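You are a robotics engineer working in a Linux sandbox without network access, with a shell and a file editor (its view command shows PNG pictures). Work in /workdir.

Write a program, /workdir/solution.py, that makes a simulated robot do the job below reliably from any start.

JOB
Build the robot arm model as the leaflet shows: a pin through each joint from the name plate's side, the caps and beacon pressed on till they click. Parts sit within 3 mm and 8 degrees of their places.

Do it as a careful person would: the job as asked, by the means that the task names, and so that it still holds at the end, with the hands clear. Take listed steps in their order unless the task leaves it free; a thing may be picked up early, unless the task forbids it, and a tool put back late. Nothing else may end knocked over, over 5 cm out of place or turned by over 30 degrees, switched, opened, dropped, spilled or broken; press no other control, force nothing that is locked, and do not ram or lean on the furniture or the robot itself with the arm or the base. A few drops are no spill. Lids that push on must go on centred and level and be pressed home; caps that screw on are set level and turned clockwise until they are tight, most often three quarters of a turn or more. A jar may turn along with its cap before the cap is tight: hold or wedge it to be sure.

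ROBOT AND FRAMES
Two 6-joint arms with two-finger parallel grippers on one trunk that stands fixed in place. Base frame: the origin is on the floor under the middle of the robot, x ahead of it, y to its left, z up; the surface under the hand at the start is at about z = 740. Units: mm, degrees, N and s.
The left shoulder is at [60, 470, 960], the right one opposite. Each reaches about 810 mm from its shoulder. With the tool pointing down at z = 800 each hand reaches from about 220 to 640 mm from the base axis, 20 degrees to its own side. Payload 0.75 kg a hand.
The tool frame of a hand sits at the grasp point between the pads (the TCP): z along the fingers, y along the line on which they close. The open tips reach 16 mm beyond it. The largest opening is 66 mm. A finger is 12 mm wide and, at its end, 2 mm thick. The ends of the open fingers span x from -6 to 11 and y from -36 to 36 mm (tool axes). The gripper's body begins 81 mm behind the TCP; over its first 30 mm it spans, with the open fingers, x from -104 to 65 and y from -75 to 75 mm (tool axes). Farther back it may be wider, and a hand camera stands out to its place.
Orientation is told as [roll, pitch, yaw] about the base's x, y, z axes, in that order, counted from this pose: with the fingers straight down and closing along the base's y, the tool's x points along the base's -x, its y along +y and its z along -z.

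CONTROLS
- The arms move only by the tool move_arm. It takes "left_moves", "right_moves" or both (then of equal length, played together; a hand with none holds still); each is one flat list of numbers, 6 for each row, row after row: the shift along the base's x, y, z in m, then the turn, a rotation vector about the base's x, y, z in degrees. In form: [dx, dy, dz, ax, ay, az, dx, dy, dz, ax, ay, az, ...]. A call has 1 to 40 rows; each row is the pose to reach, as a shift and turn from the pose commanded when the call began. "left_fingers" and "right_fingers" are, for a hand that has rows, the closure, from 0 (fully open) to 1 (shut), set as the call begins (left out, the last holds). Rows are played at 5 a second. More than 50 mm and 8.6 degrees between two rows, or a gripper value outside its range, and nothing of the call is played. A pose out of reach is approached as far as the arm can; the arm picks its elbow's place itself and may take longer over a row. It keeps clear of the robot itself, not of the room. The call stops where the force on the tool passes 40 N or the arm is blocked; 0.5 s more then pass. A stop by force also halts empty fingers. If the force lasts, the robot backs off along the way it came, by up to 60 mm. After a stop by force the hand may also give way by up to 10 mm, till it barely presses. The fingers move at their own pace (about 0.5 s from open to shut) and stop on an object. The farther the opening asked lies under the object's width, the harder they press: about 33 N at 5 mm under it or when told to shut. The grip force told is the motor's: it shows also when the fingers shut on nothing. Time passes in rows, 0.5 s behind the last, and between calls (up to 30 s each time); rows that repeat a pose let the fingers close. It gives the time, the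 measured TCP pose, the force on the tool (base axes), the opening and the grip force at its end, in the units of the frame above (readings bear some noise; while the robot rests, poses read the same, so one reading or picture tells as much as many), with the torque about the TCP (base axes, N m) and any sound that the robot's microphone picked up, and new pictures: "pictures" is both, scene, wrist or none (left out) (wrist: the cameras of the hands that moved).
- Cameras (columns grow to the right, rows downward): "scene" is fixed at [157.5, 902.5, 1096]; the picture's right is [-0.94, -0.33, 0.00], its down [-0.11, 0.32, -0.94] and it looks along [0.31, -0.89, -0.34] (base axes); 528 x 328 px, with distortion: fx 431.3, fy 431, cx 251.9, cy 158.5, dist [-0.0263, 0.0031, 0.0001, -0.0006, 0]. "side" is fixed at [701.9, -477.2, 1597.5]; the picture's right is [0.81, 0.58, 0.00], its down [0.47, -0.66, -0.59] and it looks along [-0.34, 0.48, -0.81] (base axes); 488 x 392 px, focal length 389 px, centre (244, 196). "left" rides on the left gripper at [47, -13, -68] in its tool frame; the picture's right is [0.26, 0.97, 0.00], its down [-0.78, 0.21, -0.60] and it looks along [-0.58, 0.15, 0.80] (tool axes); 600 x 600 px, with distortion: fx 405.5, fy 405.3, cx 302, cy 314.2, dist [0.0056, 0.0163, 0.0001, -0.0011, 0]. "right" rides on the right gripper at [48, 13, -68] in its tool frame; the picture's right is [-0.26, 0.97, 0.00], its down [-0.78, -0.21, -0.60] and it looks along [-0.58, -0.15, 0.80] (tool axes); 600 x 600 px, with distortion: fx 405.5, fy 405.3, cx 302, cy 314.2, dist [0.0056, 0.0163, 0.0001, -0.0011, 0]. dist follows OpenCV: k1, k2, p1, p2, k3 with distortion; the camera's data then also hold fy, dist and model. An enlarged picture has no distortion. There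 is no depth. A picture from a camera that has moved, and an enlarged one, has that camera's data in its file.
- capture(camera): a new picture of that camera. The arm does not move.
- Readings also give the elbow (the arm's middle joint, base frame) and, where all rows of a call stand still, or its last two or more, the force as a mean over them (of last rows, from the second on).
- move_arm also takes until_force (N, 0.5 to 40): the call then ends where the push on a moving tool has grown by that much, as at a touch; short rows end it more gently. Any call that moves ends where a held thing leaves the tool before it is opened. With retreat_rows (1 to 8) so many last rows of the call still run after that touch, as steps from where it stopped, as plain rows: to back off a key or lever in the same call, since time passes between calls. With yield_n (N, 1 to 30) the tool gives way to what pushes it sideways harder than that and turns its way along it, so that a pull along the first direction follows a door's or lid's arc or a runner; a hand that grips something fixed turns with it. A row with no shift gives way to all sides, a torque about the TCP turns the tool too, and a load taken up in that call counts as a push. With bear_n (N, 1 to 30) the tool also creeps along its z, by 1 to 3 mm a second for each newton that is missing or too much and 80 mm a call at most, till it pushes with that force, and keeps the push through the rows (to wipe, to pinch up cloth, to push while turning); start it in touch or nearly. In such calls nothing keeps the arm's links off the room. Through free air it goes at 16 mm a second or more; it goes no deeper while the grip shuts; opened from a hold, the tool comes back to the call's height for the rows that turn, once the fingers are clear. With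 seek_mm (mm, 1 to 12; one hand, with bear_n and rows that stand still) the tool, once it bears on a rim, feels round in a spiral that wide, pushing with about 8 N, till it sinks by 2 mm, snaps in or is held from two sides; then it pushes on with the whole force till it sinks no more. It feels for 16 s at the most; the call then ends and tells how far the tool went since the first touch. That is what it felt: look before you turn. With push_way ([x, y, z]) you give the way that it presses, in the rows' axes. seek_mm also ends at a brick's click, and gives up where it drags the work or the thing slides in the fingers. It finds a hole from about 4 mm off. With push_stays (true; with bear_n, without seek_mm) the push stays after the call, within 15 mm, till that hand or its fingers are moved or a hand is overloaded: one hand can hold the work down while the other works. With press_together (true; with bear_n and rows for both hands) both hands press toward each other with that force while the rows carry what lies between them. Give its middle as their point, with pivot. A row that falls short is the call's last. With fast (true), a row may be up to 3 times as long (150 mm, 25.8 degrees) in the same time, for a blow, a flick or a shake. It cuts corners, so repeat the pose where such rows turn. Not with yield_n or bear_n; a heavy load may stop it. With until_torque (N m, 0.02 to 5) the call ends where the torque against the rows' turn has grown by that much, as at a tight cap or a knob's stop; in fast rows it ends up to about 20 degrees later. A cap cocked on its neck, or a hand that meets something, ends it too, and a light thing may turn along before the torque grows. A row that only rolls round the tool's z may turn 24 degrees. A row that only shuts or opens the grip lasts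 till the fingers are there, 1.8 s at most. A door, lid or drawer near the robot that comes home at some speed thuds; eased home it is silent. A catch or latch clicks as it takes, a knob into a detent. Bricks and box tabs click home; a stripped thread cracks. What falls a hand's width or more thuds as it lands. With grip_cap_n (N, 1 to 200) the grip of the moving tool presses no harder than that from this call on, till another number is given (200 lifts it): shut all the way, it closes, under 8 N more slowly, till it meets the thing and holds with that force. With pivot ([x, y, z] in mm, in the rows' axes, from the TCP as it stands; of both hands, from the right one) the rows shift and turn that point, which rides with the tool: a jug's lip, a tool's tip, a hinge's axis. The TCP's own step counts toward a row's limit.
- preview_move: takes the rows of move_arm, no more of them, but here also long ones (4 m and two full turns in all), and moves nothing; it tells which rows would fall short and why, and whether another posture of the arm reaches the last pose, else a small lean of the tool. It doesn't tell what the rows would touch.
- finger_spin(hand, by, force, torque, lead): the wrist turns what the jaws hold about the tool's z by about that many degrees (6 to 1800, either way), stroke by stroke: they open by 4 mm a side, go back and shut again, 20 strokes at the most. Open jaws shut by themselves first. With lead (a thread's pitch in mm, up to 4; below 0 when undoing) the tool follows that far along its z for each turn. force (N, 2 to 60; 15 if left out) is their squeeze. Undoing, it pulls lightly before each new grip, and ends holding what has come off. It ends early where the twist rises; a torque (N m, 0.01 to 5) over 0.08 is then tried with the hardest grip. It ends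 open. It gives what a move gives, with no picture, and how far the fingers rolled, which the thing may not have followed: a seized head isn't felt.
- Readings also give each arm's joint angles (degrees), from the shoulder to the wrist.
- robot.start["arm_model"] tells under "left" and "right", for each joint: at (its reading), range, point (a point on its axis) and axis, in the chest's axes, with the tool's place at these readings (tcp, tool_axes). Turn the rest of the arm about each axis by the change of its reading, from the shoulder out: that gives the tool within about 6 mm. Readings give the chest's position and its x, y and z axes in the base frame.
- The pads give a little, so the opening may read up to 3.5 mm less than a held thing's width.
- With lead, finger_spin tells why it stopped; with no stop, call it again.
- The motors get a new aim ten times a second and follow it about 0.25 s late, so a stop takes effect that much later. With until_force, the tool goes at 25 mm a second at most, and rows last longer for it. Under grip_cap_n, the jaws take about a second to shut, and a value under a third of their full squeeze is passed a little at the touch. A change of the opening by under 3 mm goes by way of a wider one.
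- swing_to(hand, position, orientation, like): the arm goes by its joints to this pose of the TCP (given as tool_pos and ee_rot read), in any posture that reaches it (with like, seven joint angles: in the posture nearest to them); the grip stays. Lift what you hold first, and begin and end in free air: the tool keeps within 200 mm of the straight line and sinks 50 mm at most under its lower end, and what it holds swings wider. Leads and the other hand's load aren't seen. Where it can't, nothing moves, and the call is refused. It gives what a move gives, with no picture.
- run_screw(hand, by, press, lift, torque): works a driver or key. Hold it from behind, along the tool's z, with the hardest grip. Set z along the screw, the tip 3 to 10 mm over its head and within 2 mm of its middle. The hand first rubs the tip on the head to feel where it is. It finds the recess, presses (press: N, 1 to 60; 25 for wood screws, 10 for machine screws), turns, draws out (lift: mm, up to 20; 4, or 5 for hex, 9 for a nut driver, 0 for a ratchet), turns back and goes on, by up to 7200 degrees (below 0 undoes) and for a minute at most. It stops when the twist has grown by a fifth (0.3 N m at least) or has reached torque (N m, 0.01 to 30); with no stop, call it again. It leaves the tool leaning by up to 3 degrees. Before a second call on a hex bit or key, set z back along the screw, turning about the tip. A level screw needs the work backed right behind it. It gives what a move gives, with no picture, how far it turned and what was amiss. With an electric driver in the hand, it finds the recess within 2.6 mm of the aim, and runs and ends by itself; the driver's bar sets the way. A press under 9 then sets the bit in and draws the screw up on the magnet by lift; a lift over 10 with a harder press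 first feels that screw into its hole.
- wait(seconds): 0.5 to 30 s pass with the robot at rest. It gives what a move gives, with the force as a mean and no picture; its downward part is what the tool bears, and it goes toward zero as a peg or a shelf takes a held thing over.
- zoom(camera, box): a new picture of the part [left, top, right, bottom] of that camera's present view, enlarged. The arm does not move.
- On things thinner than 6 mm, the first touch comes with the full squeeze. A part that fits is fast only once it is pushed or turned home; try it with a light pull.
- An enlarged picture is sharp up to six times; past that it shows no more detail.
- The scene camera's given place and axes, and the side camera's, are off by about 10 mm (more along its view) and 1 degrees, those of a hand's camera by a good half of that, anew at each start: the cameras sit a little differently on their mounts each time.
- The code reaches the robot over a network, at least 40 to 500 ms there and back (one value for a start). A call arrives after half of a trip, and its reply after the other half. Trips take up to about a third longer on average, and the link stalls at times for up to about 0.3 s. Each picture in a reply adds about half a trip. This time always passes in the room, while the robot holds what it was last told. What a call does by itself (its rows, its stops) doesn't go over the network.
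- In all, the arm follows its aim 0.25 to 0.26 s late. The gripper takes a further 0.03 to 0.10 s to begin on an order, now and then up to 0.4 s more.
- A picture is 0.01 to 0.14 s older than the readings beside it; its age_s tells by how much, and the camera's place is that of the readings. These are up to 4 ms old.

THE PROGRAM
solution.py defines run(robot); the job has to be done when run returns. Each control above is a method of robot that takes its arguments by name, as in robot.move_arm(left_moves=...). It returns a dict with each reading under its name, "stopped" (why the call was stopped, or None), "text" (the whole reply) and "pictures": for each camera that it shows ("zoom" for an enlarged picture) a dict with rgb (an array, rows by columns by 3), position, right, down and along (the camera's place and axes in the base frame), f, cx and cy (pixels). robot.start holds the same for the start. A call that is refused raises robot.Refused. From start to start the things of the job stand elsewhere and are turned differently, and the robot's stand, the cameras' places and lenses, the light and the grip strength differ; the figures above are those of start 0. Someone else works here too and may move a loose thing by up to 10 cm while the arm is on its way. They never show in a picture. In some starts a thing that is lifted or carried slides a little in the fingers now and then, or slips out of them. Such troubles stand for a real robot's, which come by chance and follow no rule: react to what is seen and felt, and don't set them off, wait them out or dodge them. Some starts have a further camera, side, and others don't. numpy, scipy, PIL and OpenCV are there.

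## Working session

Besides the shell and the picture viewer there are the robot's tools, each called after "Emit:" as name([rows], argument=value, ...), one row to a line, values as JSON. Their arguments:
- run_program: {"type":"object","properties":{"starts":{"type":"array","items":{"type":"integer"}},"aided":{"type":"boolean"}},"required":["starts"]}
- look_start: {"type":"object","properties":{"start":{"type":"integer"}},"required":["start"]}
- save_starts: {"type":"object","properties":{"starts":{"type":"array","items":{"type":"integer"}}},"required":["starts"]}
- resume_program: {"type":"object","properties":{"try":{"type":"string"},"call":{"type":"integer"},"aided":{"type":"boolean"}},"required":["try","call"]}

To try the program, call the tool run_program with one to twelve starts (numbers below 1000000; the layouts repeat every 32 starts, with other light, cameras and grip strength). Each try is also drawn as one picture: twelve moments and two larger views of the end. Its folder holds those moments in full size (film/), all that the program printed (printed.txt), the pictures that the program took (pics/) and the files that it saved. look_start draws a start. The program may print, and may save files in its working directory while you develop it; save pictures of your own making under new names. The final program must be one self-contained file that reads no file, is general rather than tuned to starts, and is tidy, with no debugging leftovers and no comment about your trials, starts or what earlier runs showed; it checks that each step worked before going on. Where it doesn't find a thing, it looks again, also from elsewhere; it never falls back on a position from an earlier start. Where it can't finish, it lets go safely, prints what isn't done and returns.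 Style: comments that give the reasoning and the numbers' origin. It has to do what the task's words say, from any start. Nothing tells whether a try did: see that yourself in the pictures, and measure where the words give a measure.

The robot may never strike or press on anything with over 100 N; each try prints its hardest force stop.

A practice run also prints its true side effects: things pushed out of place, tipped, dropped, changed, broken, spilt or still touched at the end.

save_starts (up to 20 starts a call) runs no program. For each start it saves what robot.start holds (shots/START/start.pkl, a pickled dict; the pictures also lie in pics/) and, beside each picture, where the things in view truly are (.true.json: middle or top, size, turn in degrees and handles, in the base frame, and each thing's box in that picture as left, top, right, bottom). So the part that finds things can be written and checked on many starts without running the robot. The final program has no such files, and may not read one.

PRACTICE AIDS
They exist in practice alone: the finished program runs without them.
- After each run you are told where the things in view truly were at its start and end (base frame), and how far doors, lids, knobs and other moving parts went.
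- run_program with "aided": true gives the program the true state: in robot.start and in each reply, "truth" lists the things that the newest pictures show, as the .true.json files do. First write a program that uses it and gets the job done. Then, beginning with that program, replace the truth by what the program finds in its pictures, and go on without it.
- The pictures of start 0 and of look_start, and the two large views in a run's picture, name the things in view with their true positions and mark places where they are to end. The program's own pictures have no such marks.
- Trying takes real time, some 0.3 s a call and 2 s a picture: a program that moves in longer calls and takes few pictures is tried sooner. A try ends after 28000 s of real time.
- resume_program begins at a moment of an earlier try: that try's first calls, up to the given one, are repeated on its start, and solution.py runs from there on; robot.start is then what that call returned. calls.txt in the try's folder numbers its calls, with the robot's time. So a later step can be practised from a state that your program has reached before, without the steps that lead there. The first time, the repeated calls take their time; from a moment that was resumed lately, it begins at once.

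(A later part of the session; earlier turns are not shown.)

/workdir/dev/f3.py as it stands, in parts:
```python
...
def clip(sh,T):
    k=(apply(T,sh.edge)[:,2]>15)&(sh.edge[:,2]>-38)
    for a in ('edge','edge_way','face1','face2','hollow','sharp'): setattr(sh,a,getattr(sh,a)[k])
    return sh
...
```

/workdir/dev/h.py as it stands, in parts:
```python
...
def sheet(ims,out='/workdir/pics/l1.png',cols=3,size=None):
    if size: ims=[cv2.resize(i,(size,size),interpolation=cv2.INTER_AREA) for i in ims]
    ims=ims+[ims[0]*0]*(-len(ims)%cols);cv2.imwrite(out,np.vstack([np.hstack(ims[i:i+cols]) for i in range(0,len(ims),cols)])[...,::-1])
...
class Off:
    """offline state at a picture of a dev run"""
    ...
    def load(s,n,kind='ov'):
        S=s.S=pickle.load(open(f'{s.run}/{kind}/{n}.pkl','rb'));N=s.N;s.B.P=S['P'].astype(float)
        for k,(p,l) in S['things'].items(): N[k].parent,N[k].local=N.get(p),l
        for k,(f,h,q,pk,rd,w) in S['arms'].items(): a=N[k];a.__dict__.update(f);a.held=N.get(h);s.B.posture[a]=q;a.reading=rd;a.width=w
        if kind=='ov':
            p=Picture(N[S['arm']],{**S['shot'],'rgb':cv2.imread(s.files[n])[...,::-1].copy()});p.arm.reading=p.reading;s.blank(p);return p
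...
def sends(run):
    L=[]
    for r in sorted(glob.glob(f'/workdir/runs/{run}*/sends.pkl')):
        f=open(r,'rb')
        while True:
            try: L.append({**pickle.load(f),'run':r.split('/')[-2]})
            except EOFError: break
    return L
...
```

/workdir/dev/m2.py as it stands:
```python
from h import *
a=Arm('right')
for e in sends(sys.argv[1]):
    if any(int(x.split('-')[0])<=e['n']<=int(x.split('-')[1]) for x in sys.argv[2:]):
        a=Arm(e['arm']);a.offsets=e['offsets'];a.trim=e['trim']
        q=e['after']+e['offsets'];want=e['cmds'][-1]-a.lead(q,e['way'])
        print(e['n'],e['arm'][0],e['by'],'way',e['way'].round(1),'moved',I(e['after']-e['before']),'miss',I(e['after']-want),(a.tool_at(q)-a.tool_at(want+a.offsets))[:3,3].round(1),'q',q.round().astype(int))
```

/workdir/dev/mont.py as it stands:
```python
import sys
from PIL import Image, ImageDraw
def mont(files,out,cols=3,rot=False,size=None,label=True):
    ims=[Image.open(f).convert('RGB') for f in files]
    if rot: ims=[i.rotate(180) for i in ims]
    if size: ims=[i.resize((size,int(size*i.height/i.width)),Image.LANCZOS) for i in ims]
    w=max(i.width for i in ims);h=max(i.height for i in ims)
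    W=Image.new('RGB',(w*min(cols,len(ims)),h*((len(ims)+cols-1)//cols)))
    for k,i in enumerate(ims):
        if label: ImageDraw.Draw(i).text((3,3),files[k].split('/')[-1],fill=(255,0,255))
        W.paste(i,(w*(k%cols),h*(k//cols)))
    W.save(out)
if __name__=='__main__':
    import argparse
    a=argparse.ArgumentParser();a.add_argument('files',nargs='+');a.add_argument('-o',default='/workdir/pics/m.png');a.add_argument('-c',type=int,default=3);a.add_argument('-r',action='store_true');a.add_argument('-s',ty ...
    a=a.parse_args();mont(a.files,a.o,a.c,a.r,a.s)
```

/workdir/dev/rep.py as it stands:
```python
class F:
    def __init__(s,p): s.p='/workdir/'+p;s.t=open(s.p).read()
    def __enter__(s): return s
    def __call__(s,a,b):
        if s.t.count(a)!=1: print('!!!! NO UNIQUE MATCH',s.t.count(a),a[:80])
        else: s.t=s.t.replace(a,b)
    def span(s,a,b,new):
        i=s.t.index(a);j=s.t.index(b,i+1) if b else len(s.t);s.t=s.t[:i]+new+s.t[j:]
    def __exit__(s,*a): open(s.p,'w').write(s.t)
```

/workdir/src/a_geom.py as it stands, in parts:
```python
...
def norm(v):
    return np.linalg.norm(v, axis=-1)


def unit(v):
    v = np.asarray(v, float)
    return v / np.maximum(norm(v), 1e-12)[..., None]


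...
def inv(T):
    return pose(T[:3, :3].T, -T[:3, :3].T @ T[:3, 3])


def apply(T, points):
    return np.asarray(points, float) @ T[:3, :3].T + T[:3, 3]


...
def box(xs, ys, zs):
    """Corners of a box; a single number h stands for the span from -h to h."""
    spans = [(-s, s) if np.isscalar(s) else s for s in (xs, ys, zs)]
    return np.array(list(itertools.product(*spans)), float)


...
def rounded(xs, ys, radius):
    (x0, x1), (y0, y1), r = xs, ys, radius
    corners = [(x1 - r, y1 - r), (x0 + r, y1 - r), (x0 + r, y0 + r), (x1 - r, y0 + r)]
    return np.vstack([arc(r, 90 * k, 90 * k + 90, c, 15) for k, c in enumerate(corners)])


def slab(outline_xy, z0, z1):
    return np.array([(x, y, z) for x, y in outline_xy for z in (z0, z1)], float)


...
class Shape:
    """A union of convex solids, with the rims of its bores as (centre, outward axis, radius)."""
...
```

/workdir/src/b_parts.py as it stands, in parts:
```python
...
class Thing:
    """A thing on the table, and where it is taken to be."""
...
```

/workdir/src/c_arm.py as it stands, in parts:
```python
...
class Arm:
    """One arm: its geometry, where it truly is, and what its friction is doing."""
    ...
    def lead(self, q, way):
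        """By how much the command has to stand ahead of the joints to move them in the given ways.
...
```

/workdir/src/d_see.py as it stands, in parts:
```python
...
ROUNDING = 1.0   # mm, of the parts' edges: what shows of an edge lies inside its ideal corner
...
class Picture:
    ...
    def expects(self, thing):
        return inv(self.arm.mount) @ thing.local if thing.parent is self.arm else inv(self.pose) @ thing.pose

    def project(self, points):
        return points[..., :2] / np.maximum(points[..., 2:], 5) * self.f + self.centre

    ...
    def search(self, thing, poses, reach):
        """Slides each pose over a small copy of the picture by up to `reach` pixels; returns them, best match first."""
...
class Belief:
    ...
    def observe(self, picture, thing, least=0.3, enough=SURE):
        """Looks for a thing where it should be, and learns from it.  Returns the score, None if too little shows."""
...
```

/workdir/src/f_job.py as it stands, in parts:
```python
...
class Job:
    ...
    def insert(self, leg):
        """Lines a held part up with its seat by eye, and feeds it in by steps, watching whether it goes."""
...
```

```bash
cd /workdir && cat > /tmp/e.py <<'E'
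import sys; sys.path.insert(0,'/workdir/dev')
from rep import F
with F('src/d_see.py') as r:
    r("""        corner = shape.corner[index] @ T[:3, :3].T
        normal *= np.where((normal * corner).sum(1) < 0, -1, 1)[:, None]
        points += ROUNDING * ~shape.hollow[index, None] * (unit(np.where(outline[:, None], normal, corner)) - corner)
""","""        normal *= np.where((normal * ((shape.face1 + shape.face2)[index] @ T[:3, :3].T)).sum(1) < 0, -1, 1)[:, None]
""")
    r("""ROUNDING = 1.0   # mm, of the parts' edges: what shows of an edge lies inside its ideal corner
""","")
with F('src/a_geom.py') as r:
    r("""        cos = (self.face1 * self.face2).sum(1)
        self.sharp = self.hollow | (cos < math.cos(math.radians(29)))
        self.corner = (self.face1 + self.face2) / np.maximum(1 + cos, 0.5)[:, None]   # from 1 mm under both faces to the edge
""","""        self.sharp = self.hollow | ((self.face1 * self.face2).sum(1) < math.cos(math.radians(29)))
""")
with F('src/b_parts.py') as r:
    r("""        self.name_plate = Thing("name plate", Shape([box(30, 2.5, (0, 30))]), ("green",), sides[1:], (Z, 2),
""","""        sign = Shape([slab(rounded((-2.5, 2.5), (0, 30), 1.1), -30, 30)[:, [2, 0, 1]]])   # lettered on both faces
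        self.name_plate = Thing("name plate", sign, ("green",), sides[1:], (Z, 2),
""")
E
python /tmp/e.py; dev/lw 034_start6 575 600; dev/lw 034_start7 505 524; dev/lw 034_start2 668 700;  dev/lw 034_start9 700 728; python dev/mont.py -c 4 -s 400 -o pics/m.png runs/034_start6/ov/{592,593}.jpg runs/034_start7/ov/{520,521}.jpg runs/034_start2/ov/{683,684}.jpg runs/034_start9/ov/{711,712}.jpg
```

```text
575 r *wricap:95|577 r *wricap:78|579 grip wrist cap [ 0.6 0.1 -0.1 -0.2 -0.1 0.2] 21.4|583 r *grihea:48 *wricap:82|584 l *grihea:60 *wricap:95|584 at [-1.7 -0.3 25.6] [ 1. 0.5 -0. ] [-5.4 -3.7 -0.6]|586 l *grihea:73 *wripin:76|588 l *grihea:66 *wripin:63|588 poke wrist pin 2.4 48.6|590 r *grihea:24 *wricap:78|591 l *grihea:22 *wricap:52|592 r *grihea:16 *wricap:77|593 l *grihea:22 *wricap:62|593 TROUBLE the wrist cap or its place is not to be seen|595 r *wricap:79|598 r *wricap:89|
505 l *for:68 *elbcap:81|505 at [ 1.1 -2.2 25.3] [ 1.1 -0.2 -0. ] [ 6.6 6.5 -1.6]|508 l *for:78 *elbpin:80|510 l *for:81 *elbpin:68|510 poke elbow pin 2.6 62.2|512 r *for:73 *elbcap:80|513 l *for:74 *elbcap:59|513 at [ 0.3 -7. 24.5] [ 1.7 -0.5 -0. ] [ 1.8 2.9 -0.6]|515 r *for:65 *elbcap:75|516 l *for:66 *elbcap:None|516 at [-0.6 0. 11.6] [0.2 0.2 0. ] [ 4.6 5.2 -2.4]|518 r *for:61 *elbcap:30|519 l *for:80 *elbcap:None|520 r *for:53 *elbcap:30|521 l *for:79 *elbcap:None|521 TROUBLE the elbow cap or its place is not to be seen|524 r *elbcap:82|
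669 r *bas:47 *bea:59|670 l *bas:57 *bea:43|670 at [ 0.1 -0.1 13.9] [ 1. 0.4 -0. ] [0.3 1.3 2.5]|672 r *bas:None *bea:57|673 l *bas:58 *bea:45|673 at [ 0.1 -0.9 0.8] [ 0.7 0.4 -0. ] [-3.9 -9.2 5.4]|674 press 8 [-4. -9.4 9.3] 0|675 press 14 [ -4.5 -12.2 13.4] 0|676 press 19 [ -5. -12.4 15. ] 0|677 press 24 [-3.8 -5.5 16.8] 0|678 press 29 [ -4.2 -10.5 19.6] 0|679 press 34 [-5.5 -9.8 21.3] 0|683 r *bea:66|684 l *bea:84|684 sits beacon [-6.5 -1.6 -2.3 -1.6 -2.4 0. ]|684 TROUBLE the beacon does not sit right|684 locate base|687 l|690 r|692 r *bas:53|695 l *bas:53|697 l *bas:47|700 r *bas:27|700 sits ring [-0. 0.2 -1.5 0.2 0.1 0. ]|700 sits cube [-0.3 -0.3 0.7 0.4 -2.5 -0. ]|700 sits shoulder [-0.7 -0.1 -3. -0.6 -1.8 0.6]|700 sits motor [-0.7 0.1 -0.3 -1.3 0.2 -0. ]|700 sits upper arm [ 0.8 -0.4 0.7 0.2 1.3 0.1]|700 sits shoulder pin [ 0.1 -0.2 0.7 -1.3 -0.3 0. ]|700 sits shoulder cap [-0.1 0.2 -0.6 -0.5 -0.5 -0. ]|700 sits forearm [-0. -0. 0.4 -0.4 1.5 0.1]|700 sits elbow pin [ 0.2 -0.8 0.5 -1.2 -0.8 0. ]|700 sits elbow cap [ 0.1 0.1 -0.5 -0.7 -0.3 -0. ]|700 sits counterweight [ 0.4 -0.4 -0. -0.5 0.8 -0. ]|700 sits gripper head [ 0.1 0.1 0.1 0.2 1.3 -0.1]|700 sits wrist pin [ 0. -0.5 0.4 -0.9 -1.2 -0. ]|700 sits wrist cap [-0.2 0.4 -0.4 -0.4 -0.1 -0. ]|700 sits inner finger [-0.1 -0.1 0.9 0.1 -0. 0.1]|700 sits outer finger [ 0.3 0.1 0.8 -0.2 0.1 -0.3]|700 sits beacon [-0.5 -0.5 -2. -0. -2.3 0. ]|700 plan name plate [1.5] [('right', 60, 34, 36)]|
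700 l *bas:55 *bea:18|700 at [ 0.2 -0.5 14.1] [-0.3 -0.1 0. ] [-1.9 -8.4 1.8]|702 r *bas:None *bea:58|703 l *bas:48 *bea:34|703 at [-1.9 1.2 1.1] [-0.1 0. 0. ] [-2.3 -6.3 3.5]|704 press 8 [ -3.4 -10.8 7.9] 0|705 press 14 [ -4.2 -10.1 10.7] 0|706 press 19 [ -3.6 -10.3 13.4] 0|707 press 24 [ -4.2 -11.6 17.9] 1|711 r *bea:72|712 l *bea:74|712 sits beacon [-3. 0.5 0.1 -1. -0.8 -0. ]|712 TROUBLE the beacon does not sit right|712 locate base|715 l|718 r|720 r *bas:64|723 l *bas:68|725 l *bas:60|728 r *bas:40|728 sits ring [-0.1 0.1 0.6 0.9 0.3 0. ]|728 sits cube [-0.2 0. -0.4 0.1 0.5 -0. ]|728 sits shoulder [-0.3 -0.1 -0.1 -0.1 0.1 1.3]|728 sits motor [-0.4 -0.2 0.1 -2. 0.7 -0. ]|728 sits upper arm [ 1.1 -0. 0.9 -0. 1.4 0.2]|728 sits shoulder pin [ 0.3 0. 1. -0.7 0.7 0. ]|728 sits shoulder cap [-0.3 0.3 -0.7 -0.1 -0.1 -0. ]|728 sits forearm [-0.1 0.1 0.1 -0.1 1.6 -0.1]|728 sits elbow pin [ 0.1 -0.5 0.6 -1.3 -0.7 0. ]|728 sits elbow cap [ 0.2 0.2 -0.6 -0.6 -0.3 -0. ]|728 sits counterweight [ 0.2 -0.2 -0. 0.3 1. 0. ]|728 sits gripper head [ 0. 0.1 0.2 0.1 1.3 -0. ]|728 sits wrist pin [ 0.1 -0.6 0.9 -0.6 -1.4 0. ]|728 sits wrist cap [-0.1 0.4 -1.1 0.4 0. 0. ]|728 sits inner finger [ 0.1 0.2 0.9 0. -0. 0.7]|728 sits outer finger [ 0.4 -0.1 0.9 0.1 0.1 -0.2]|728 sits beacon [-0.1 -0.3 -0.7 -0.2 -0.2 0. ]|728 plan name plate [1.5] [('right', 60, 33, 35)]|
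```

View /workdir/pics/m.png

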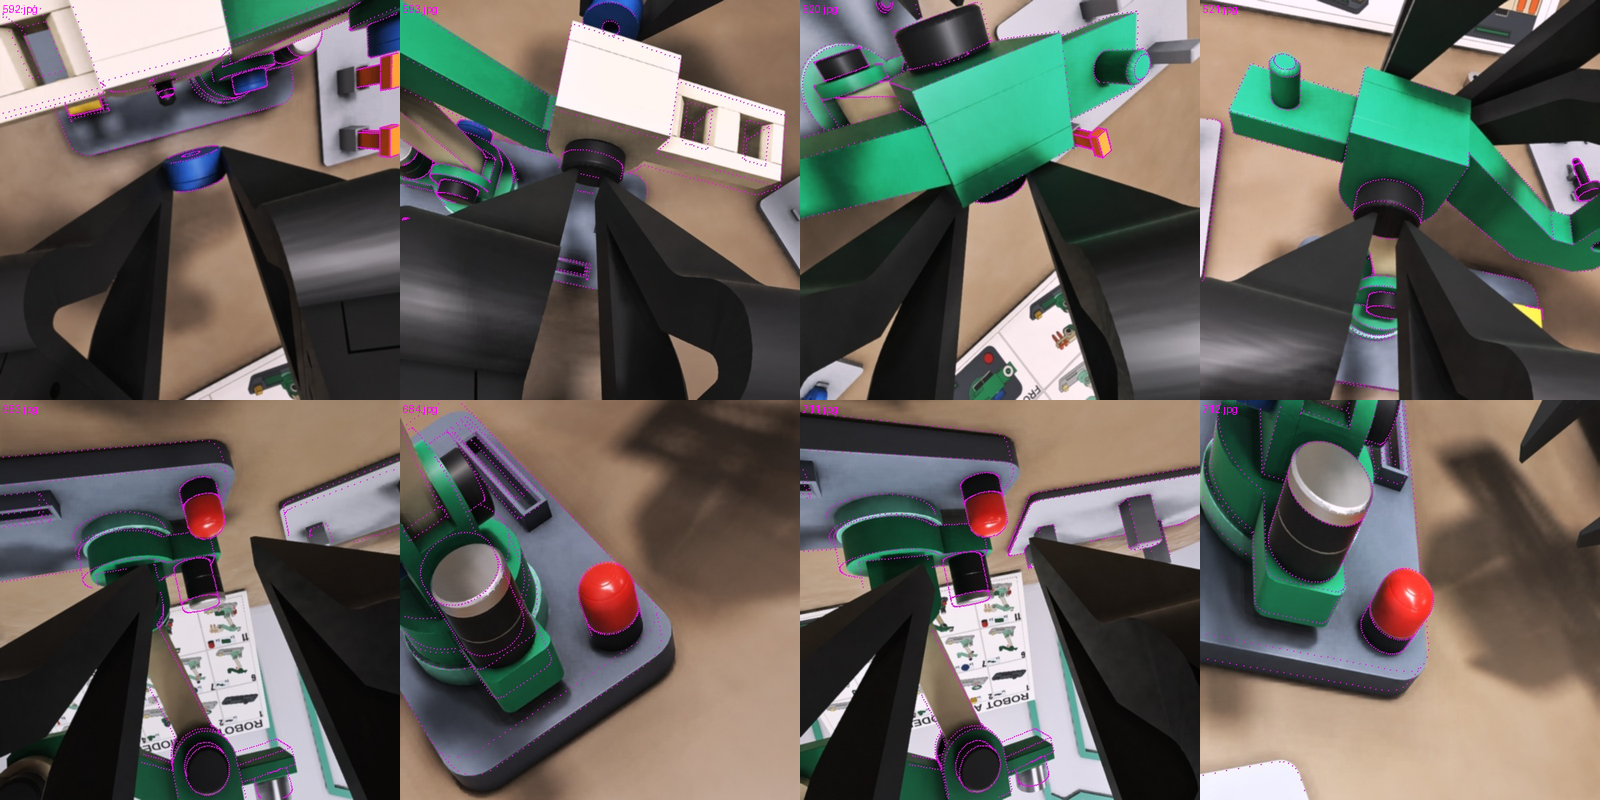

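```bash
cd /workdir && dev/lw 034_start10 318 400; grep -E "^32[5-8] " runs/034_start10/replies.txt | cut -c1-260;  dev/mo 034_start10 4 400 324 329 331 333 335 337 343 345
```

```text
320 r *shocap:90|322 r *shocap:71|325 grip shoulder cap [-0.4 1. 0.4 -0.3 -0.2 0.2] 22.9|327 TROUBLE the right arm was stopped: stopped in row 11 (right hand): the held thing left the tool; the commanded pose is now the|327 locate shoulder cap|329 r|331 r|331 found shoulder cap [ 529. -316. 748.] [0. 0. 1.]|331 plan shoulder cap [inf, 10.3, inf] [('right', 22, 39, 50), ('right', 22, 20, 36)]|333 r *shocap:92|335 r *shocap:92|339 grip shoulder cap [-1.2 1.4 3.2 -0.4 -0.5 0.1] 0.2|339 TROUBLE the fingers shut to 0 mm on the shoulder cap|341 locate shoulder cap|343 r|345 r|345 found shoulder cap [ 571. -294. 750.] [-0. 0. -1.]|345 plan shoulder cap [] []|345 TROUBLE no hand gets at the shoulder cap|345 locate shoulder cap|347 r|349 r|349 plan shoulder cap [] []|349 TROUBLE no hand gets at the shoulder cap|349 locate shoulder cap|351 r|353 r|353 plan shoulder cap [inf, 10.1, inf] [('right', 22, 39, 50), ('right', 22, 20, 36)]|355 r *shocap:77|357 r *shocap:73|361 grip shoulder cap [-2.2 -0.5 0.9 0. -0.3 0. ] 21.4|364 r *shocap:65|369 r *shocap:87|369 plan shoulder cap [1.8] [('right', 22, 18, 36)]|371 r *shocap:77|373 r *shocap:75|376 grip shoulder cap [ 0.3 1.1 0.2 -0.2 0.2 0.3] 21.2|380 r *sho:76 *shocap:94|381 l *sho:69 *shocap:84|381 at [ 0.6 0. 26. ] [-1.2 -0.7 0. ] [-6.3 -5.3 1.3]|383 l *sho:79 *shopin:49|385 l *sho:69 *shopin:46|385 poke shoulder pin 1.3 34.0|387 r *sho:54 *shocap:91|388 l *sho:38 *shocap:None|388 at [ 0. 1.1 25.2] [-1.5 -0.9 0. ] [-2.6 -2.9 0.4]|390 r *sho:52 *shocap:92|391 l *sho:34 *shocap:37|391 at [-0.1 -1.1 12.2] [ 0.3 0.2 -0. ] [ 9.5 7.8 -2.8]|393 r *sho:62 *shocap:93|394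 l *sho:58 *shocap:None|394 at [-0.1 -0.5 1.5] [ 2.7 -0.5 -0. ] [ 8.8 8.2 -3.2]|399 r *shocap:92|400 l *shocap:82|400 sits shoulder cap [-0.1 0.5 1.5 -0.9 -0.6 0. ]|
325 move_arm {'right_moves': 4, 'right_fingers': 1.0} t: 573.0 | left_tool_pos: [275.6, 440.8, 1084.7] | left_ee_rot: [-3.8, 1.2, -0.1] | left_contact_force: [2.2, -0.5, -0.8] | left_mean force: [1.96, -0.04, -0.59] | left_torque: [0.0, -0.07, -0.02] | left_wi
326 move_arm {'right_moves': 12} t: 575.8 | left_tool_pos: [275.5, 440.6, 1084.9] | left_ee_rot: [-3.8, 1.1, -0.2] | left_contact_force: [0.2, -0.3, 1.1] | left_torque: [0.06, 0.01, 0.01] | left_width: 65.9 | left_grip_force: 0.1 | left_joint angles: [4.2, -26
327 swing_to {'hand': 'right', 'position': 0, 'orientation': 0, 'like': 1} t: 576.6 | left_tool_pos: [275.5, 440.6, 1084.9] | left_ee_rot: [-3.8, 1.1, -0.2] | left_contact_force: [0.3, -0.6, 0.8] | left_torque: [0.07, -0.01, 0.01] | left_width: 65.9 | left_gri
328 move_arm {'right_moves': 8, 'right_fingers': 0.0} t: 579.0 | left_tool_pos: [275.4, 440.7, 1084.8] | left_ee_rot: [-3.8, 1.1, -0.2] | left_contact_force: [1.2, -0.4, 0.5] | left_torque: [0.0, -0.01, 0.01] | left_width: 65.9 | left_grip_force: 0.2 | left_jo
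```

View /workdir/pics/m.png

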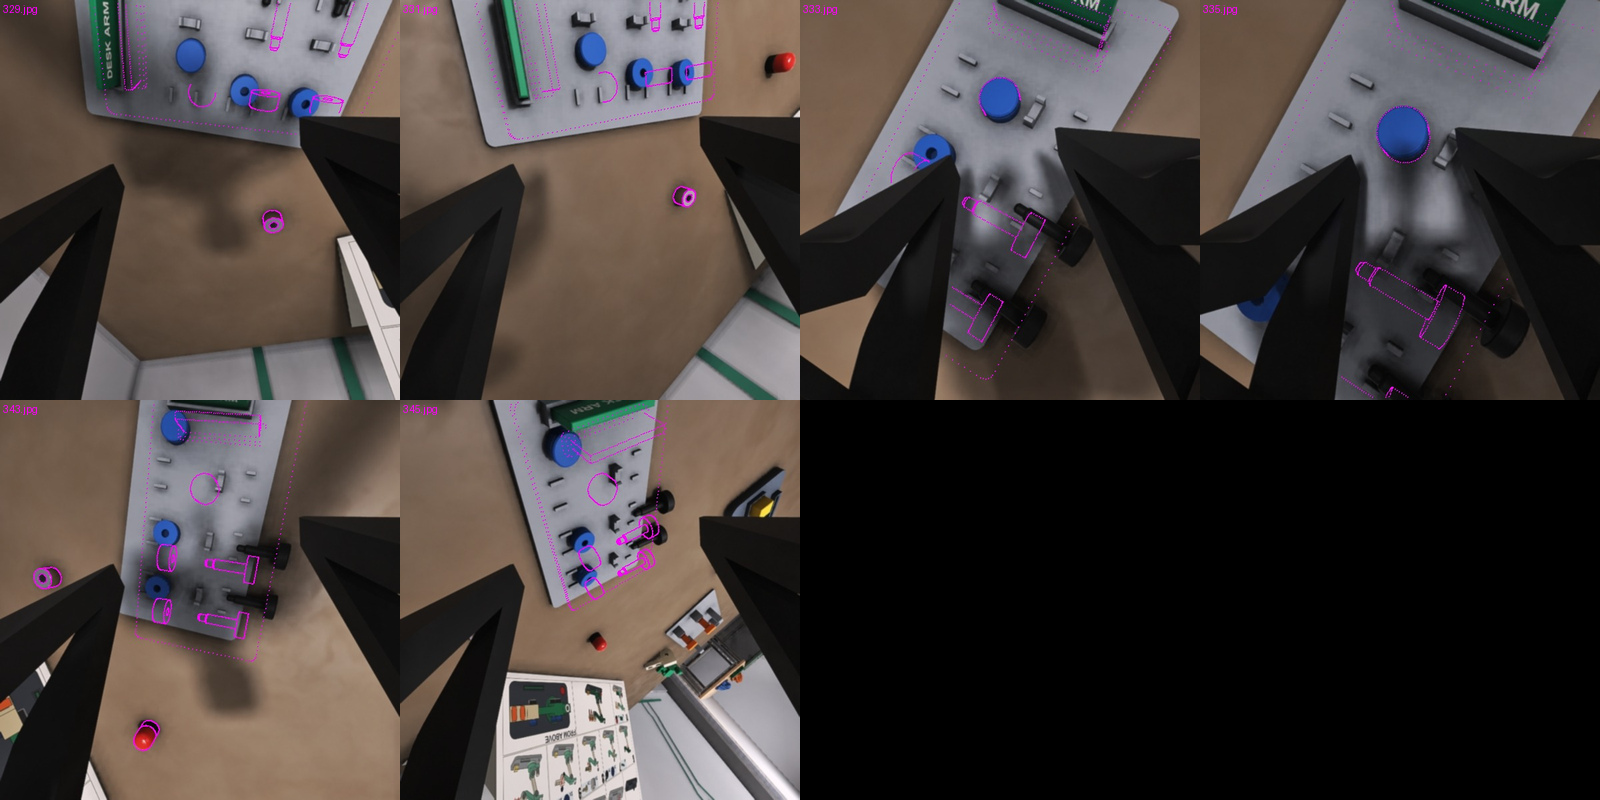

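```bash
cd /workdir/dev && grep -h " grip .* \(cap\|pin\) " ../runs/034_*/log.txt | awk '{print $5,$NF}' | tr '\n' ';'; cat > m9.py <<'E'
from h import *
ims=[]
for r in ('034_start9','034_start7','034_start0'):
    o=Off(r);t=o.kit.pin_tray;c=[]
    for n in o.ns:
        o.load(n,'ov') if 0 else None
        S=pickle.load(open(f'{o.run}/ov/{n}.pkl','rb'))
        if S['things']['elbow cap'][0]!='pin tray' and S['arm']=='right':
            p=o.load(n);P=apply(p.expects(t),(45,0,6));uv=p.project(P)
            if P[2]>0 and norm(P)<260 and (np.abs(uv-300)<260).all() and p.clear[int(uv[1]),int(uv[0])]: c.append((n,round(norm(P)),inv(p.expects(t))[:3,3].round()))
    print(r,c)
E
python m9.py
```

```text
pin 20.7;cap 21.5;pin 21.0;cap 21.0;pin 20.8;cap 21.4;pin 20.9;cap 22.9;cap 0.2;cap 21.4;cap 21.2;pin 21.5;cap 21.3;cap 21.8;cap 21.2;pin 20.8;cap 21.4;pin 21.0;cap 21.4;pin 20.9;cap 21.7;pin 21.5;cap 21.5;pin 21.3;cap 21.4;pin 21.3;cap 21.4;cap 21.2;pin 20.8;cap 21.3;pin 21.1;cap 21.3;cap 21.1;pin 20.9;cap 21.8;pin 21.0;cap 21.2;pin 20.8;cap 21.3;pin 21.0;cap 21.1;Traceback (most recent call last):
  File "/workdir/dev/m9.py", line 9, in <module>
    p=o.load(n);P=apply(p.expects(t),(45,0,6));uv=p.project(P)
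                        ~~~~~~~~~^^^
  File "/workdir/src/d_see.py", line 70, in expects
    return inv(self.arm.mount) @ thing.local if thing.parent is self.arm else inv(self.pose) @ thing.pose
                                                                              ~~~~~~~~~~~~~~~^~~~~~~~~~~~
ValueError: matmul: Input operand 1 does not have enough dimensions (has 0, gufunc core with signature (n?,k),(k,m?)->(n?,m?) requires 1)
```

```bash
cd /workdir/dev && sed -i "s/    for n in o.ns:/    for n in o.ns[40:]:/" m9.py && python m9.py | sed 's/array//g; s/\.,/,/g' | tr -s ' '
```

```text
034_start9 [(516, 215, ([-107, 69, 142.])), (518, 181, ([-94, 68, 100.])), (572, 174, ([ 57, 62, 168.])), (574, 134, ([ 44, 63, 125.])), (730, 250, ([ 7, -216, 127.])), (732, 213, ([ 7, -191, 92.])), (733, 216, ([ 7, -194, 92.]))]
034_start7 [(649, 218, ([-112, 61, 145.])), (651, 183, ([-97, 62, 103.])), (678, 166, ([ 25, 17, 170.])), (680, 127, ([ 21, 31, 127.]))]
034_start0 [(732, 209, ([-108, 59, 136.])), (764, 167, ([ 51, 51, 165.])), (767, 125, ([ 40, 52, 120.]))]
```

```bash
cd /workdir/dev && cat > m9.py <<'E'
from h import *
ims=[]
for r,n in (('034_start9',574),('034_start7',680),('034_start9',732),('034_start9',518)):
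    o=Off(r);t=o.kit.pin_tray;p=o.load(n);o.B.observe(p,t,0.1);T=p.expects(t)
    s=4.5;x,y=np.meshgrid(np.arange(-30,70,1/s),np.arange(70,-70,-1/s))
    raw=cv2.imread(o.files[n])[...,::-1].copy()
    im=cv2.remap(raw,*p.project(apply(T,np.stack([x,y,x*0+6],-1))).astype(np.float32).transpose(2,0,1),cv2.INTER_CUBIC)
    im=np.clip(im*(150/np.median(im)),0,255).astype(np.uint8)
    for gx in range(-30,70,10):
        for gy in range(-68,70,10): cv2.circle(im,(round((gx+30)*s),round((70-gy)*s)),1,(255,0,0),-1)
    cv2.putText(im,str(inv(T)[:3,3].round()),(5,15),0,0.5,(255,255,0));ims.append(im)
sheet(ims,'/workdir/pics/m.png',4)
E
python m9.py
```

```text
/workdir/dev/m9.py:8: RuntimeWarning: divide by zero encountered in scalar divide
  im=np.clip(im*(150/np.median(im)),0,255).astype(np.uint8)
/workdir/dev/m9.py:8: RuntimeWarning: invalid value encountered in multiply
  im=np.clip(im*(150/np.median(im)),0,255).astype(np.uint8)
/workdir/dev/m9.py:8: RuntimeWarning: invalid value encountered in cast
  im=np.clip(im*(150/np.median(im)),0,255).astype(np.uint8)
```

View /workdir/pics/m.png

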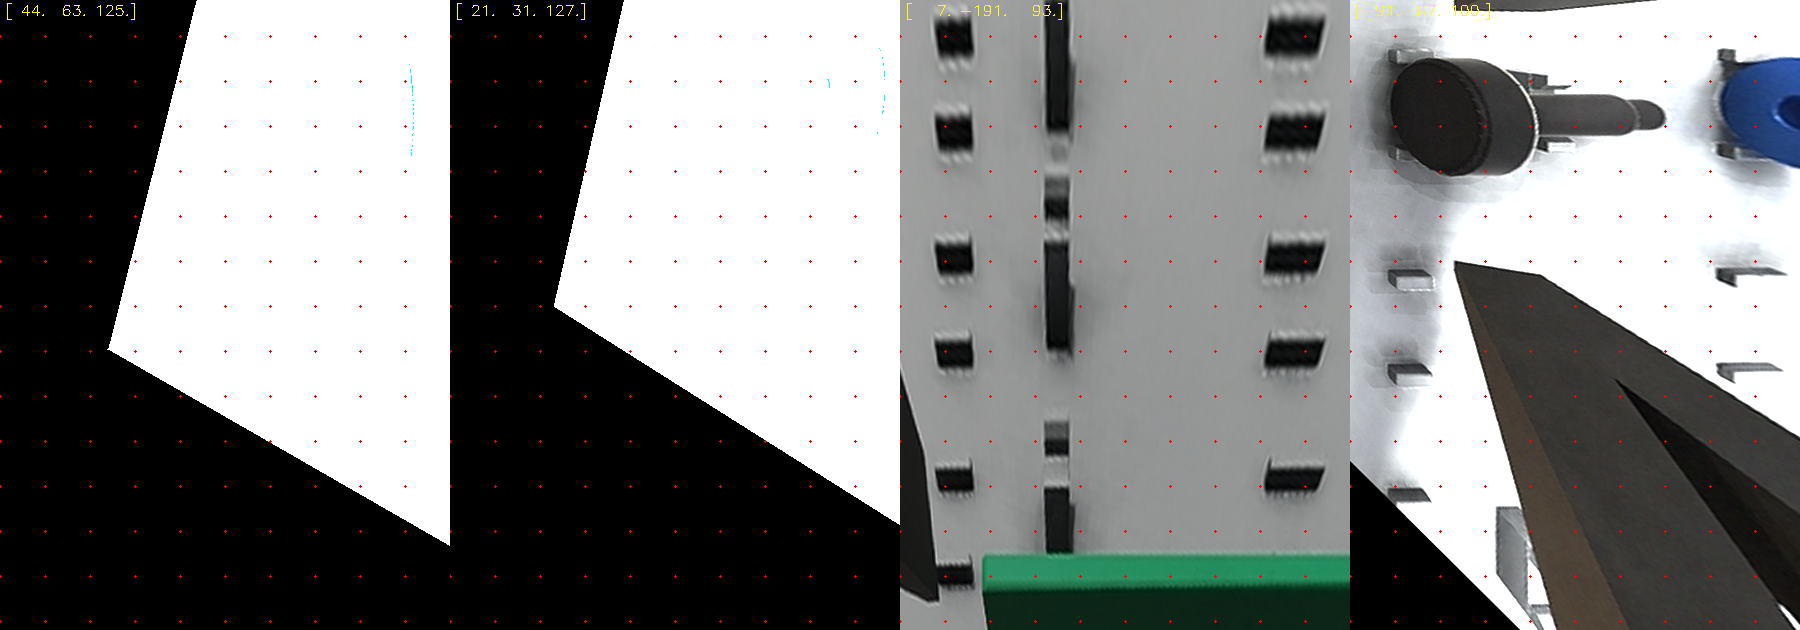

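```bash
cd /workdir && cat > dev/sc.py <<'E'
"""score quantiles by thing, and grip widths"""
import re,glob,sys,collections,numpy as np
S=collections.defaultdict(list);W=collections.defaultdict(list)
for a in sys.argv[1:]:
  for f in glob.glob(f'/workdir/runs/{a}/log.txt'):
    for l in open(f):
        if ' look ' in l:
            for k,v in re.findall(r'([a-z]+):(-?\d+)',l): S[k].append(int(v))
        if m:=re.search(r' grip (.*?) \[.*\] ([\d.]+)',l): W[m[1].split()[-1]].append(float(m[2]))
for k,v in S.items(): print(k,len(v),*np.percentile(v,[1,5,25,50]).round().astype(int),end='; ')
print()
for k,v in W.items(): print(k,*sorted(set(v)),end='; ')
E
python dev/sc.py '034_start[02679]'
```

```text
bea 195 13 23 59 77; cou 304 25 33 46 53; upparm 503 5 26 48 58; shopin 445 22 47 59 67; shocap 617 33 46 68 78; elbcap 414 32 42 62 75; nampla 340 23 41 76 81; elbpin 370 12 34 62 70; wricap 382 15 41 64 75; bas 965 32 41 53 59; rin 183 26 36 54 67; grihea 591 20 30 50 59; pintra 170 38 47 61 68; cub 642 33 50 67 77; sho 957 44 55 66 72; fintra 249 41 48 58 64; for 610 34 54 65 73; mot 785 33 44 56 66; innfin 522 33 53 64 71; outfin 379 30 56 64 69; wripin 354 15 32 61 68; 
beacon 18.4 18.5 18.7 18.9; base 19.5 19.8 19.9; ring 55.8 56.4 56.7; cube 20.7 20.8 20.9 21.0; shoulder 25.8 25.9 26.1 26.2 26.3 33.5; motor 22.4 22.5 22.6 22.8 22.9; arm 18.9 19.0 19.1 19.2 19.4 19.8 20.0 20.7 20.8 21.1 21.3 23.4; pin 20.7 20.8 20.9 21.0 21.1 21.3 21.5; cap 21.0 21.1 21.2 21.3 21.4 21.5 21.7 21.8; forearm 13.1 25.9 26.0 26.1; counterweight 18.2 18.7 18.8 18.9; head 25.9 26.0 26.2 26.3 26.4; finger 22.8 22.9 23.0 23.1 23.2; plate 58.6 58.7 58.8; 
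```

```bash
cd /workdir && dev/lg 034_start10 640 700 | grep -v " look " | sed -E 's/ [0-9]+s / /' | tr -s ' '| cut -c1-100 | tr '\n' '|';  dev/mo 034_start10 4 400 659 660 662 663 680 681 731 732
```

```text
642 at [-1.1 2.8 42.7] [0.7 0.2 0.4] [-1.8 1.7 1. ]|645 at [-2. 1.7 41. ] [ 0.5 0.4 -0. ] [ 1.8 -2.1 1.7]|648 at [-2.5 1.9 40.3] [ 0.5 0.6 -0.1] [-5. 4.2 -1.4]|651 at [ 0.2 0.2 31. ] [ 0.4 0.3 -1.3] [-2.6 2.5 0.4]|654 at [ 0. 0. 23.9] [ 0.7 0.4 -1.4] [0.4 0.3 1.7]|657 at [-0.8 0.3 19.2] [ 1.6 -1.7 -0.9] [-1.6 0.7 2.4]|660 at [ 1.1 0.2 16.1] [ 0.9 -3.6 -1.1] [ 1.5 -3. 4.2]|660 STUCK|663 at [-0.3 -1.1 55.1] [ 0.5 0.8 -1.2] [ 3.7 -4.6 -1.5]|666 at [-0.4 2. 42. ] [ 1. 0.2 -0.3] [ 1.7 -2.2 2.4]|669 at [-1.6 0.3 41.2] [0.3 0.4 0. ] [-5.4 4.6 -1.2]|672 at [-1.3 0.5 41. ] [ 0.4 0.3 -0.1] [-2.9 3.6 0.7]|675 at [-0.2 3.2 44.6] [ 0.9 0.3 -0.2] [-7.1 8.8 -3.3]|678 at [-0.3 2.2 39.8] [ 0.6 0.2 -0.1] [ 8.1 -9.4 0.3]|681 at [-3.8 4.5 34.7] [-0.3 -3.3 0.4] [ 2.6 -2.7 2.7]|681 STUCK|684 at [-1.5 3. 53.1] [-0.5 0.3 0.7] [ 1.2 -0.7 -3.6]|687 at [-0.8 1.4 40. ] [0.5 0.5 0. ] [ 4.9 -5.5 -1.6]|690 at [-1.5 1.5 40.5] [ 0.7 0.6 -0.1] [ 0.3 -2.6 -2.5]|693 at [-0.8 0.5 41.1] [ 0.5 0.4 -0.3] [-5.4 6.2 -1.3]|696 at [-0.7 0.3 32.5] [ 0.5 0.4 -0.6] [-1.7 2.2 0.4]|699 at [-4.2 -0.8 29.9] [-0.2 -3.5 -3. ] [ 2.3 -0.7 2.8]|699 STUCK| File "solution.py", line 2221, in run| File "solution.py", line 2230, in script| File "solution.py", line 2115, in build| File "solution.py", line 2198, in step|RuntimeError: dev stop|
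```

View /workdir/pics/m.png

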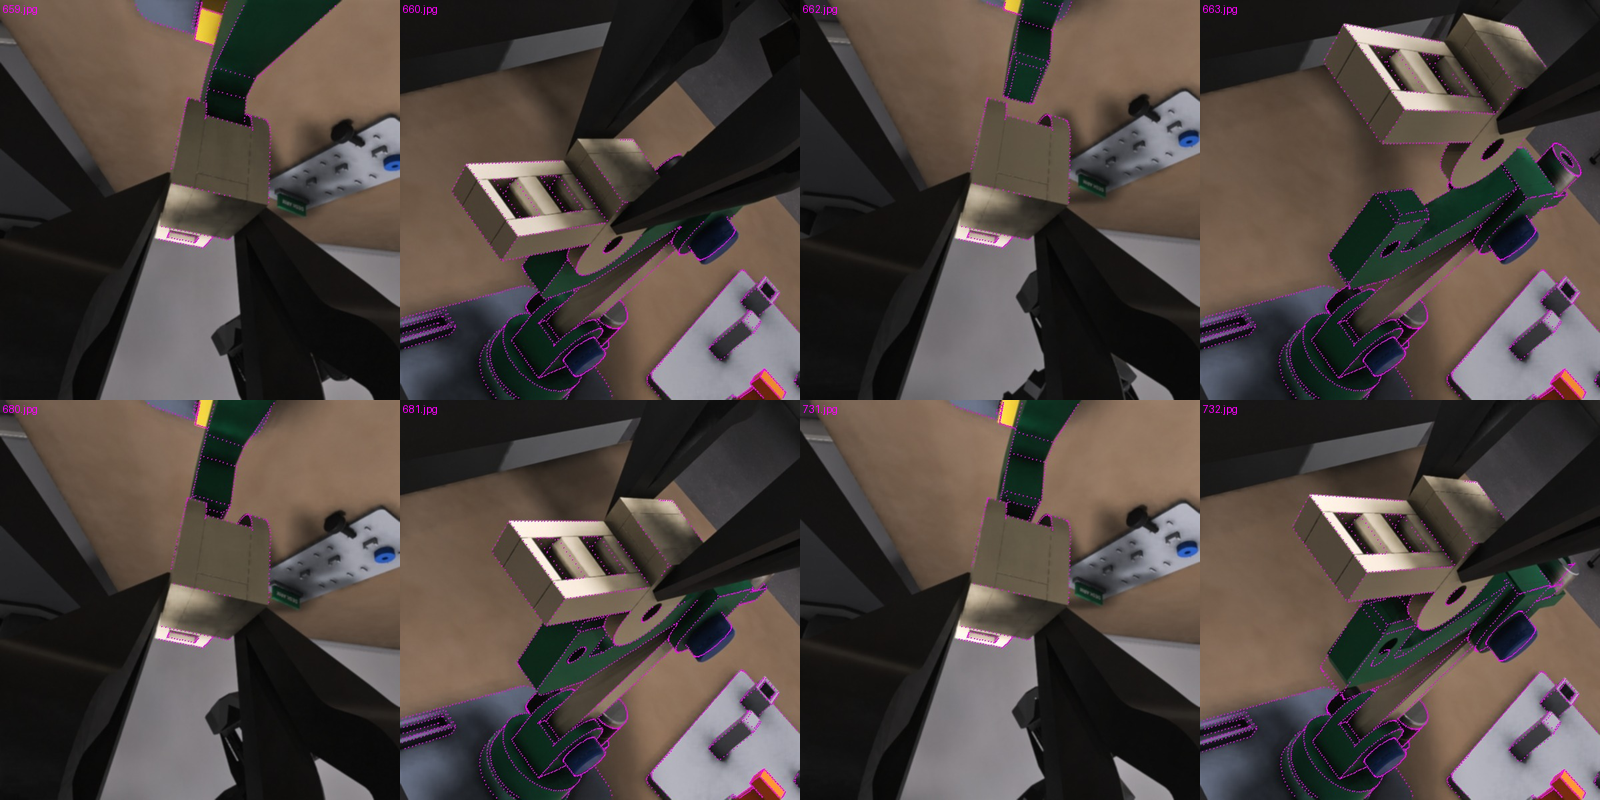

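```bash
cd /workdir/dev && python m2.py 034_start10 640-720 | sed 's/line\/follow//; s/\.//g3' | tr -s ' ' | cut -c1-140
```

```text
640 l way [ 1. 1. 1 -1 -1 -1] moved [ -2 5 23 26 -29 -49] miss [ -2 -22 -15 71 -28 -46] [24 02 25] q [-51 39 55 -26 67 59]
643 l way [ 1. 1. 1 -1 1 1] moved [ 4 9 5 -2 37 37] miss [ 5 -16 -7 65 9 -4] [18 15 1 ] q [-51 39 55 -26 67 59]
646 l way [ 1. 1. 1 -1 -1 1] moved [-1 7 -3 15 3 2] miss [ 2 -4 -15 81 13 -5] [19 16 01] q [-51 39 55 -26 67 59]
649 l way [-1. 1. 1 -1 -1 1] moved [ -15 34 133 -61 -175 104] miss [-10 -8 -43 62 17 3] [ 09 -02 25] q [-51 40 57 -27 65 60]
652 l way [ 1. 1. 1 -1 -1 1] moved [ 2 11 106 -33 -121 75] miss [ -4 -31 -58 61 37 -1] [ 13 -0 57] q [-51 40 58 -27 64 61]
655 l way [ 1. 1. 1 -1 -1 1] moved [ -3 42 73 -8 -111 21] miss [ -7 -14 -62 74 22 -36] [ 18 -04 42] q [-51 40 58 -27 63 61]
658 l way [ 1. 1. 1 -1 -1 1] moved [ -4 22 75 -59 -107 61] miss [ -8 -28 -74 45 20 -38] [ 15 -15 68] q [-51 40 59 -28 62 62]
661 l way [ 1. -1. -1 1 1 -1] moved [ 17 -104 -679 189 785 -400] miss [ -5 20 -54 71 30 -30] [15 04 0 ] q [-51 39 52 -26 70 58]
664 l way [ 1. 1. 1 -1 -1 1] moved [ 10 -9 274 -49 -316 79] miss [-14 -15 -31 73 8 15] [08 0 24] q [-51 39 55 -26 67 59]
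667 l way [ 1. 1. 1 -1 1 -1] moved [ 7 12 -10 -12 59 -58] miss [ -5 -12 -11 58 29 -29] [03 12 09] q [-51 39 55 -26 67 58]
670 l way [ 1. 1. 1 -1 -1 1] moved [ 1 3 3 -9 -11 18] miss [ -4 -20 6 49 4 -5] [05 1 09] q [-51 39 55 -26 67 58]
673 l way [ 1. 1. -1 -1 -1 1] moved [ 4 36 -126 32 52 -15] miss [ 0 13 -115 84 50 -19] [ 29 -03 43] q [-51 40 54 -26 68 58]
676 l way [ 1. -1. 1 -1 -1 1] moved [ 0 0 93 -37 -72 28] miss [ -3 9 -20 46 -21 11] [ 17 -03 -01] q [-51 40 55 -26 67 58]
679 l way [ 1. 1. 1 -1 -1 1] moved [ -2 26 140 -33 -168 58] miss [ -3 0 -52 56 -7 -31] [ 23 -06 25] q [-51 40 56 -27 65 59]
682 l way [ 1. -1. -1 1 1 -1] moved [ 2 -92 -277 77 339 -201] miss [ -4 2 23 53 -31 -33] [ 12 07 -21] q [-51 39 53 -26 69 57]
685 l way [-1. -1. 1 -1 -1 1] moved [ -36 -28 288 1 -267 172] miss [ -7 11 -45 76 31 -33] [11 05 03] q [-51 39 56 -26 66 59]
688 l way [ 1. -1. 1 -1 -1 1] moved [-2 -6 0 24 7 1] miss [-13 0 -29 102 12 -25] [13 07 02] q [-51 39 56 -26 66 59]
691 l way [ 1. 1. 1 -1 -1 1] moved [ 2 0 -8 -34 23 16] miss [-11 -10 -20 62 21 1] [02 05 12] q [-51 39 56 -26 66 59]
694 l way [ 1. 1. 1 -1 -1 1] moved [ 4 33 110 -34 -143 64] miss [ -6 -9 -60 69 42 -27] [12 02 34] q [-51 39 57 -26 65 59]
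697 l way [ 1. 1. 1 -1 -1 1] moved [ 0 14 127 -35 -173 80] miss [ -4 -28 -40 63 0 -19] [ 19 -03 46] q [-51 39 58 -27 63 60]
700 l way [ 1. -1. -1 1 1 -1] moved [ 4 -86 -419 115 487 -252] miss [ -2 5 -15 67 -1 -4] [ 16 07 -05] q [-51 38 54 -26 68 58]
703 l way [ 1. 1. 1 -1 -1 -1] moved [ 2 50 168 -14 -267 -40] miss [ -8 -5 -30 75 -9 -33] [ 17 -0 15] q [-51 39 56 -26 65 57]
706 l way [ 1. 1. 1 -1 1 1] moved [ 2 5 -5 0 82 0] miss [ -9 -10 -10 74 37 -22] [0 14 03] q [-51 39 56 -26 66 57]
709 l way [ 1. 1. 1 -1 -1 1] moved [ 4 16 -21 -12 -11 30] miss [ -4 2 -28 64 17 9] [12 06 05] q [-51 39 56 -26 66 58]
712 l way [ 1. 1. 1 -1 -1 -1] moved [ 2 1 4 11 -3 -32] miss [ -6 2 -16 73 6 -18] [ 12 08 -02] q [-51 39 56 -26 66 57]
715 l way [ 1. 1. 1 -1 -1 1] moved [ 2 4 -2 -19 -3 -17] miss [ -4 2 -11 50 0 -30] [ 1 05 -02] q [-51 39 56 -26 66 57]
718 l way [ 1. 1. 1 -1 -1 1] moved [ -2 20 125 -12 -168 111] miss [ -4 -15 -56 84 18 -19] [22 02 38] q [-51 39 57 -26 64 58]
```

```bash
cd /workdir/dev && cat > m10.py <<'E'
from h import *
import matplotlib; matplotlib.use('Agg'); import matplotlib.pyplot as plt
D=[]
for e in sends('034'):
    if not e['free']: continue
    a=Arm(e['arm']) if 0 else globals().setdefault('A'+e['arm'],None) or Arm(e['arm']);globals()['A'+e['arm']]=a
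    a.offsets=e['offsets'];a.trim=np.zeros((2,6));q=e['after']+e['offsets']
    D.append(dict(e,q=q,miss=e['cmds'][-1]-e['after']-a.lead(q,e['way']),ok=(e['after']-e['before'])*e['way']>0.5))
pickle.dump(D,open('/tmp/D.pkl','wb'))
f,ax=plt.subplots(6,2,figsize=(16,10))
for c,arm in enumerate(('left','right')):
    d=[e for e in D if e['arm']==arm];runs=sorted({e['run'] for e in d})
    for j in range(6):
        for r in runs:
            i=[k for k,e in enumerate(d) if e['run']==r and e['ok'][j]]
            ax[j,c].plot(i,[d[k]['miss'][j] for k in i],'.',ms=3)
        ax[j,c].set_ylim(-1.2,1.2);ax[j,c].grid()
plt.tight_layout();plt.savefig('/workdir/pics/m.png',dpi=80)
E
python m10.py
```

```text
Traceback (most recent call last):
  File "/workdir/dev/m10.py", line 2, in <module>
    import matplotlib; matplotlib.use('Agg'); import matplotlib.pyplot as plt
    ^^^^^^^^^^^^^^^^^
ModuleNotFoundError: No module named 'matplotlib'
```

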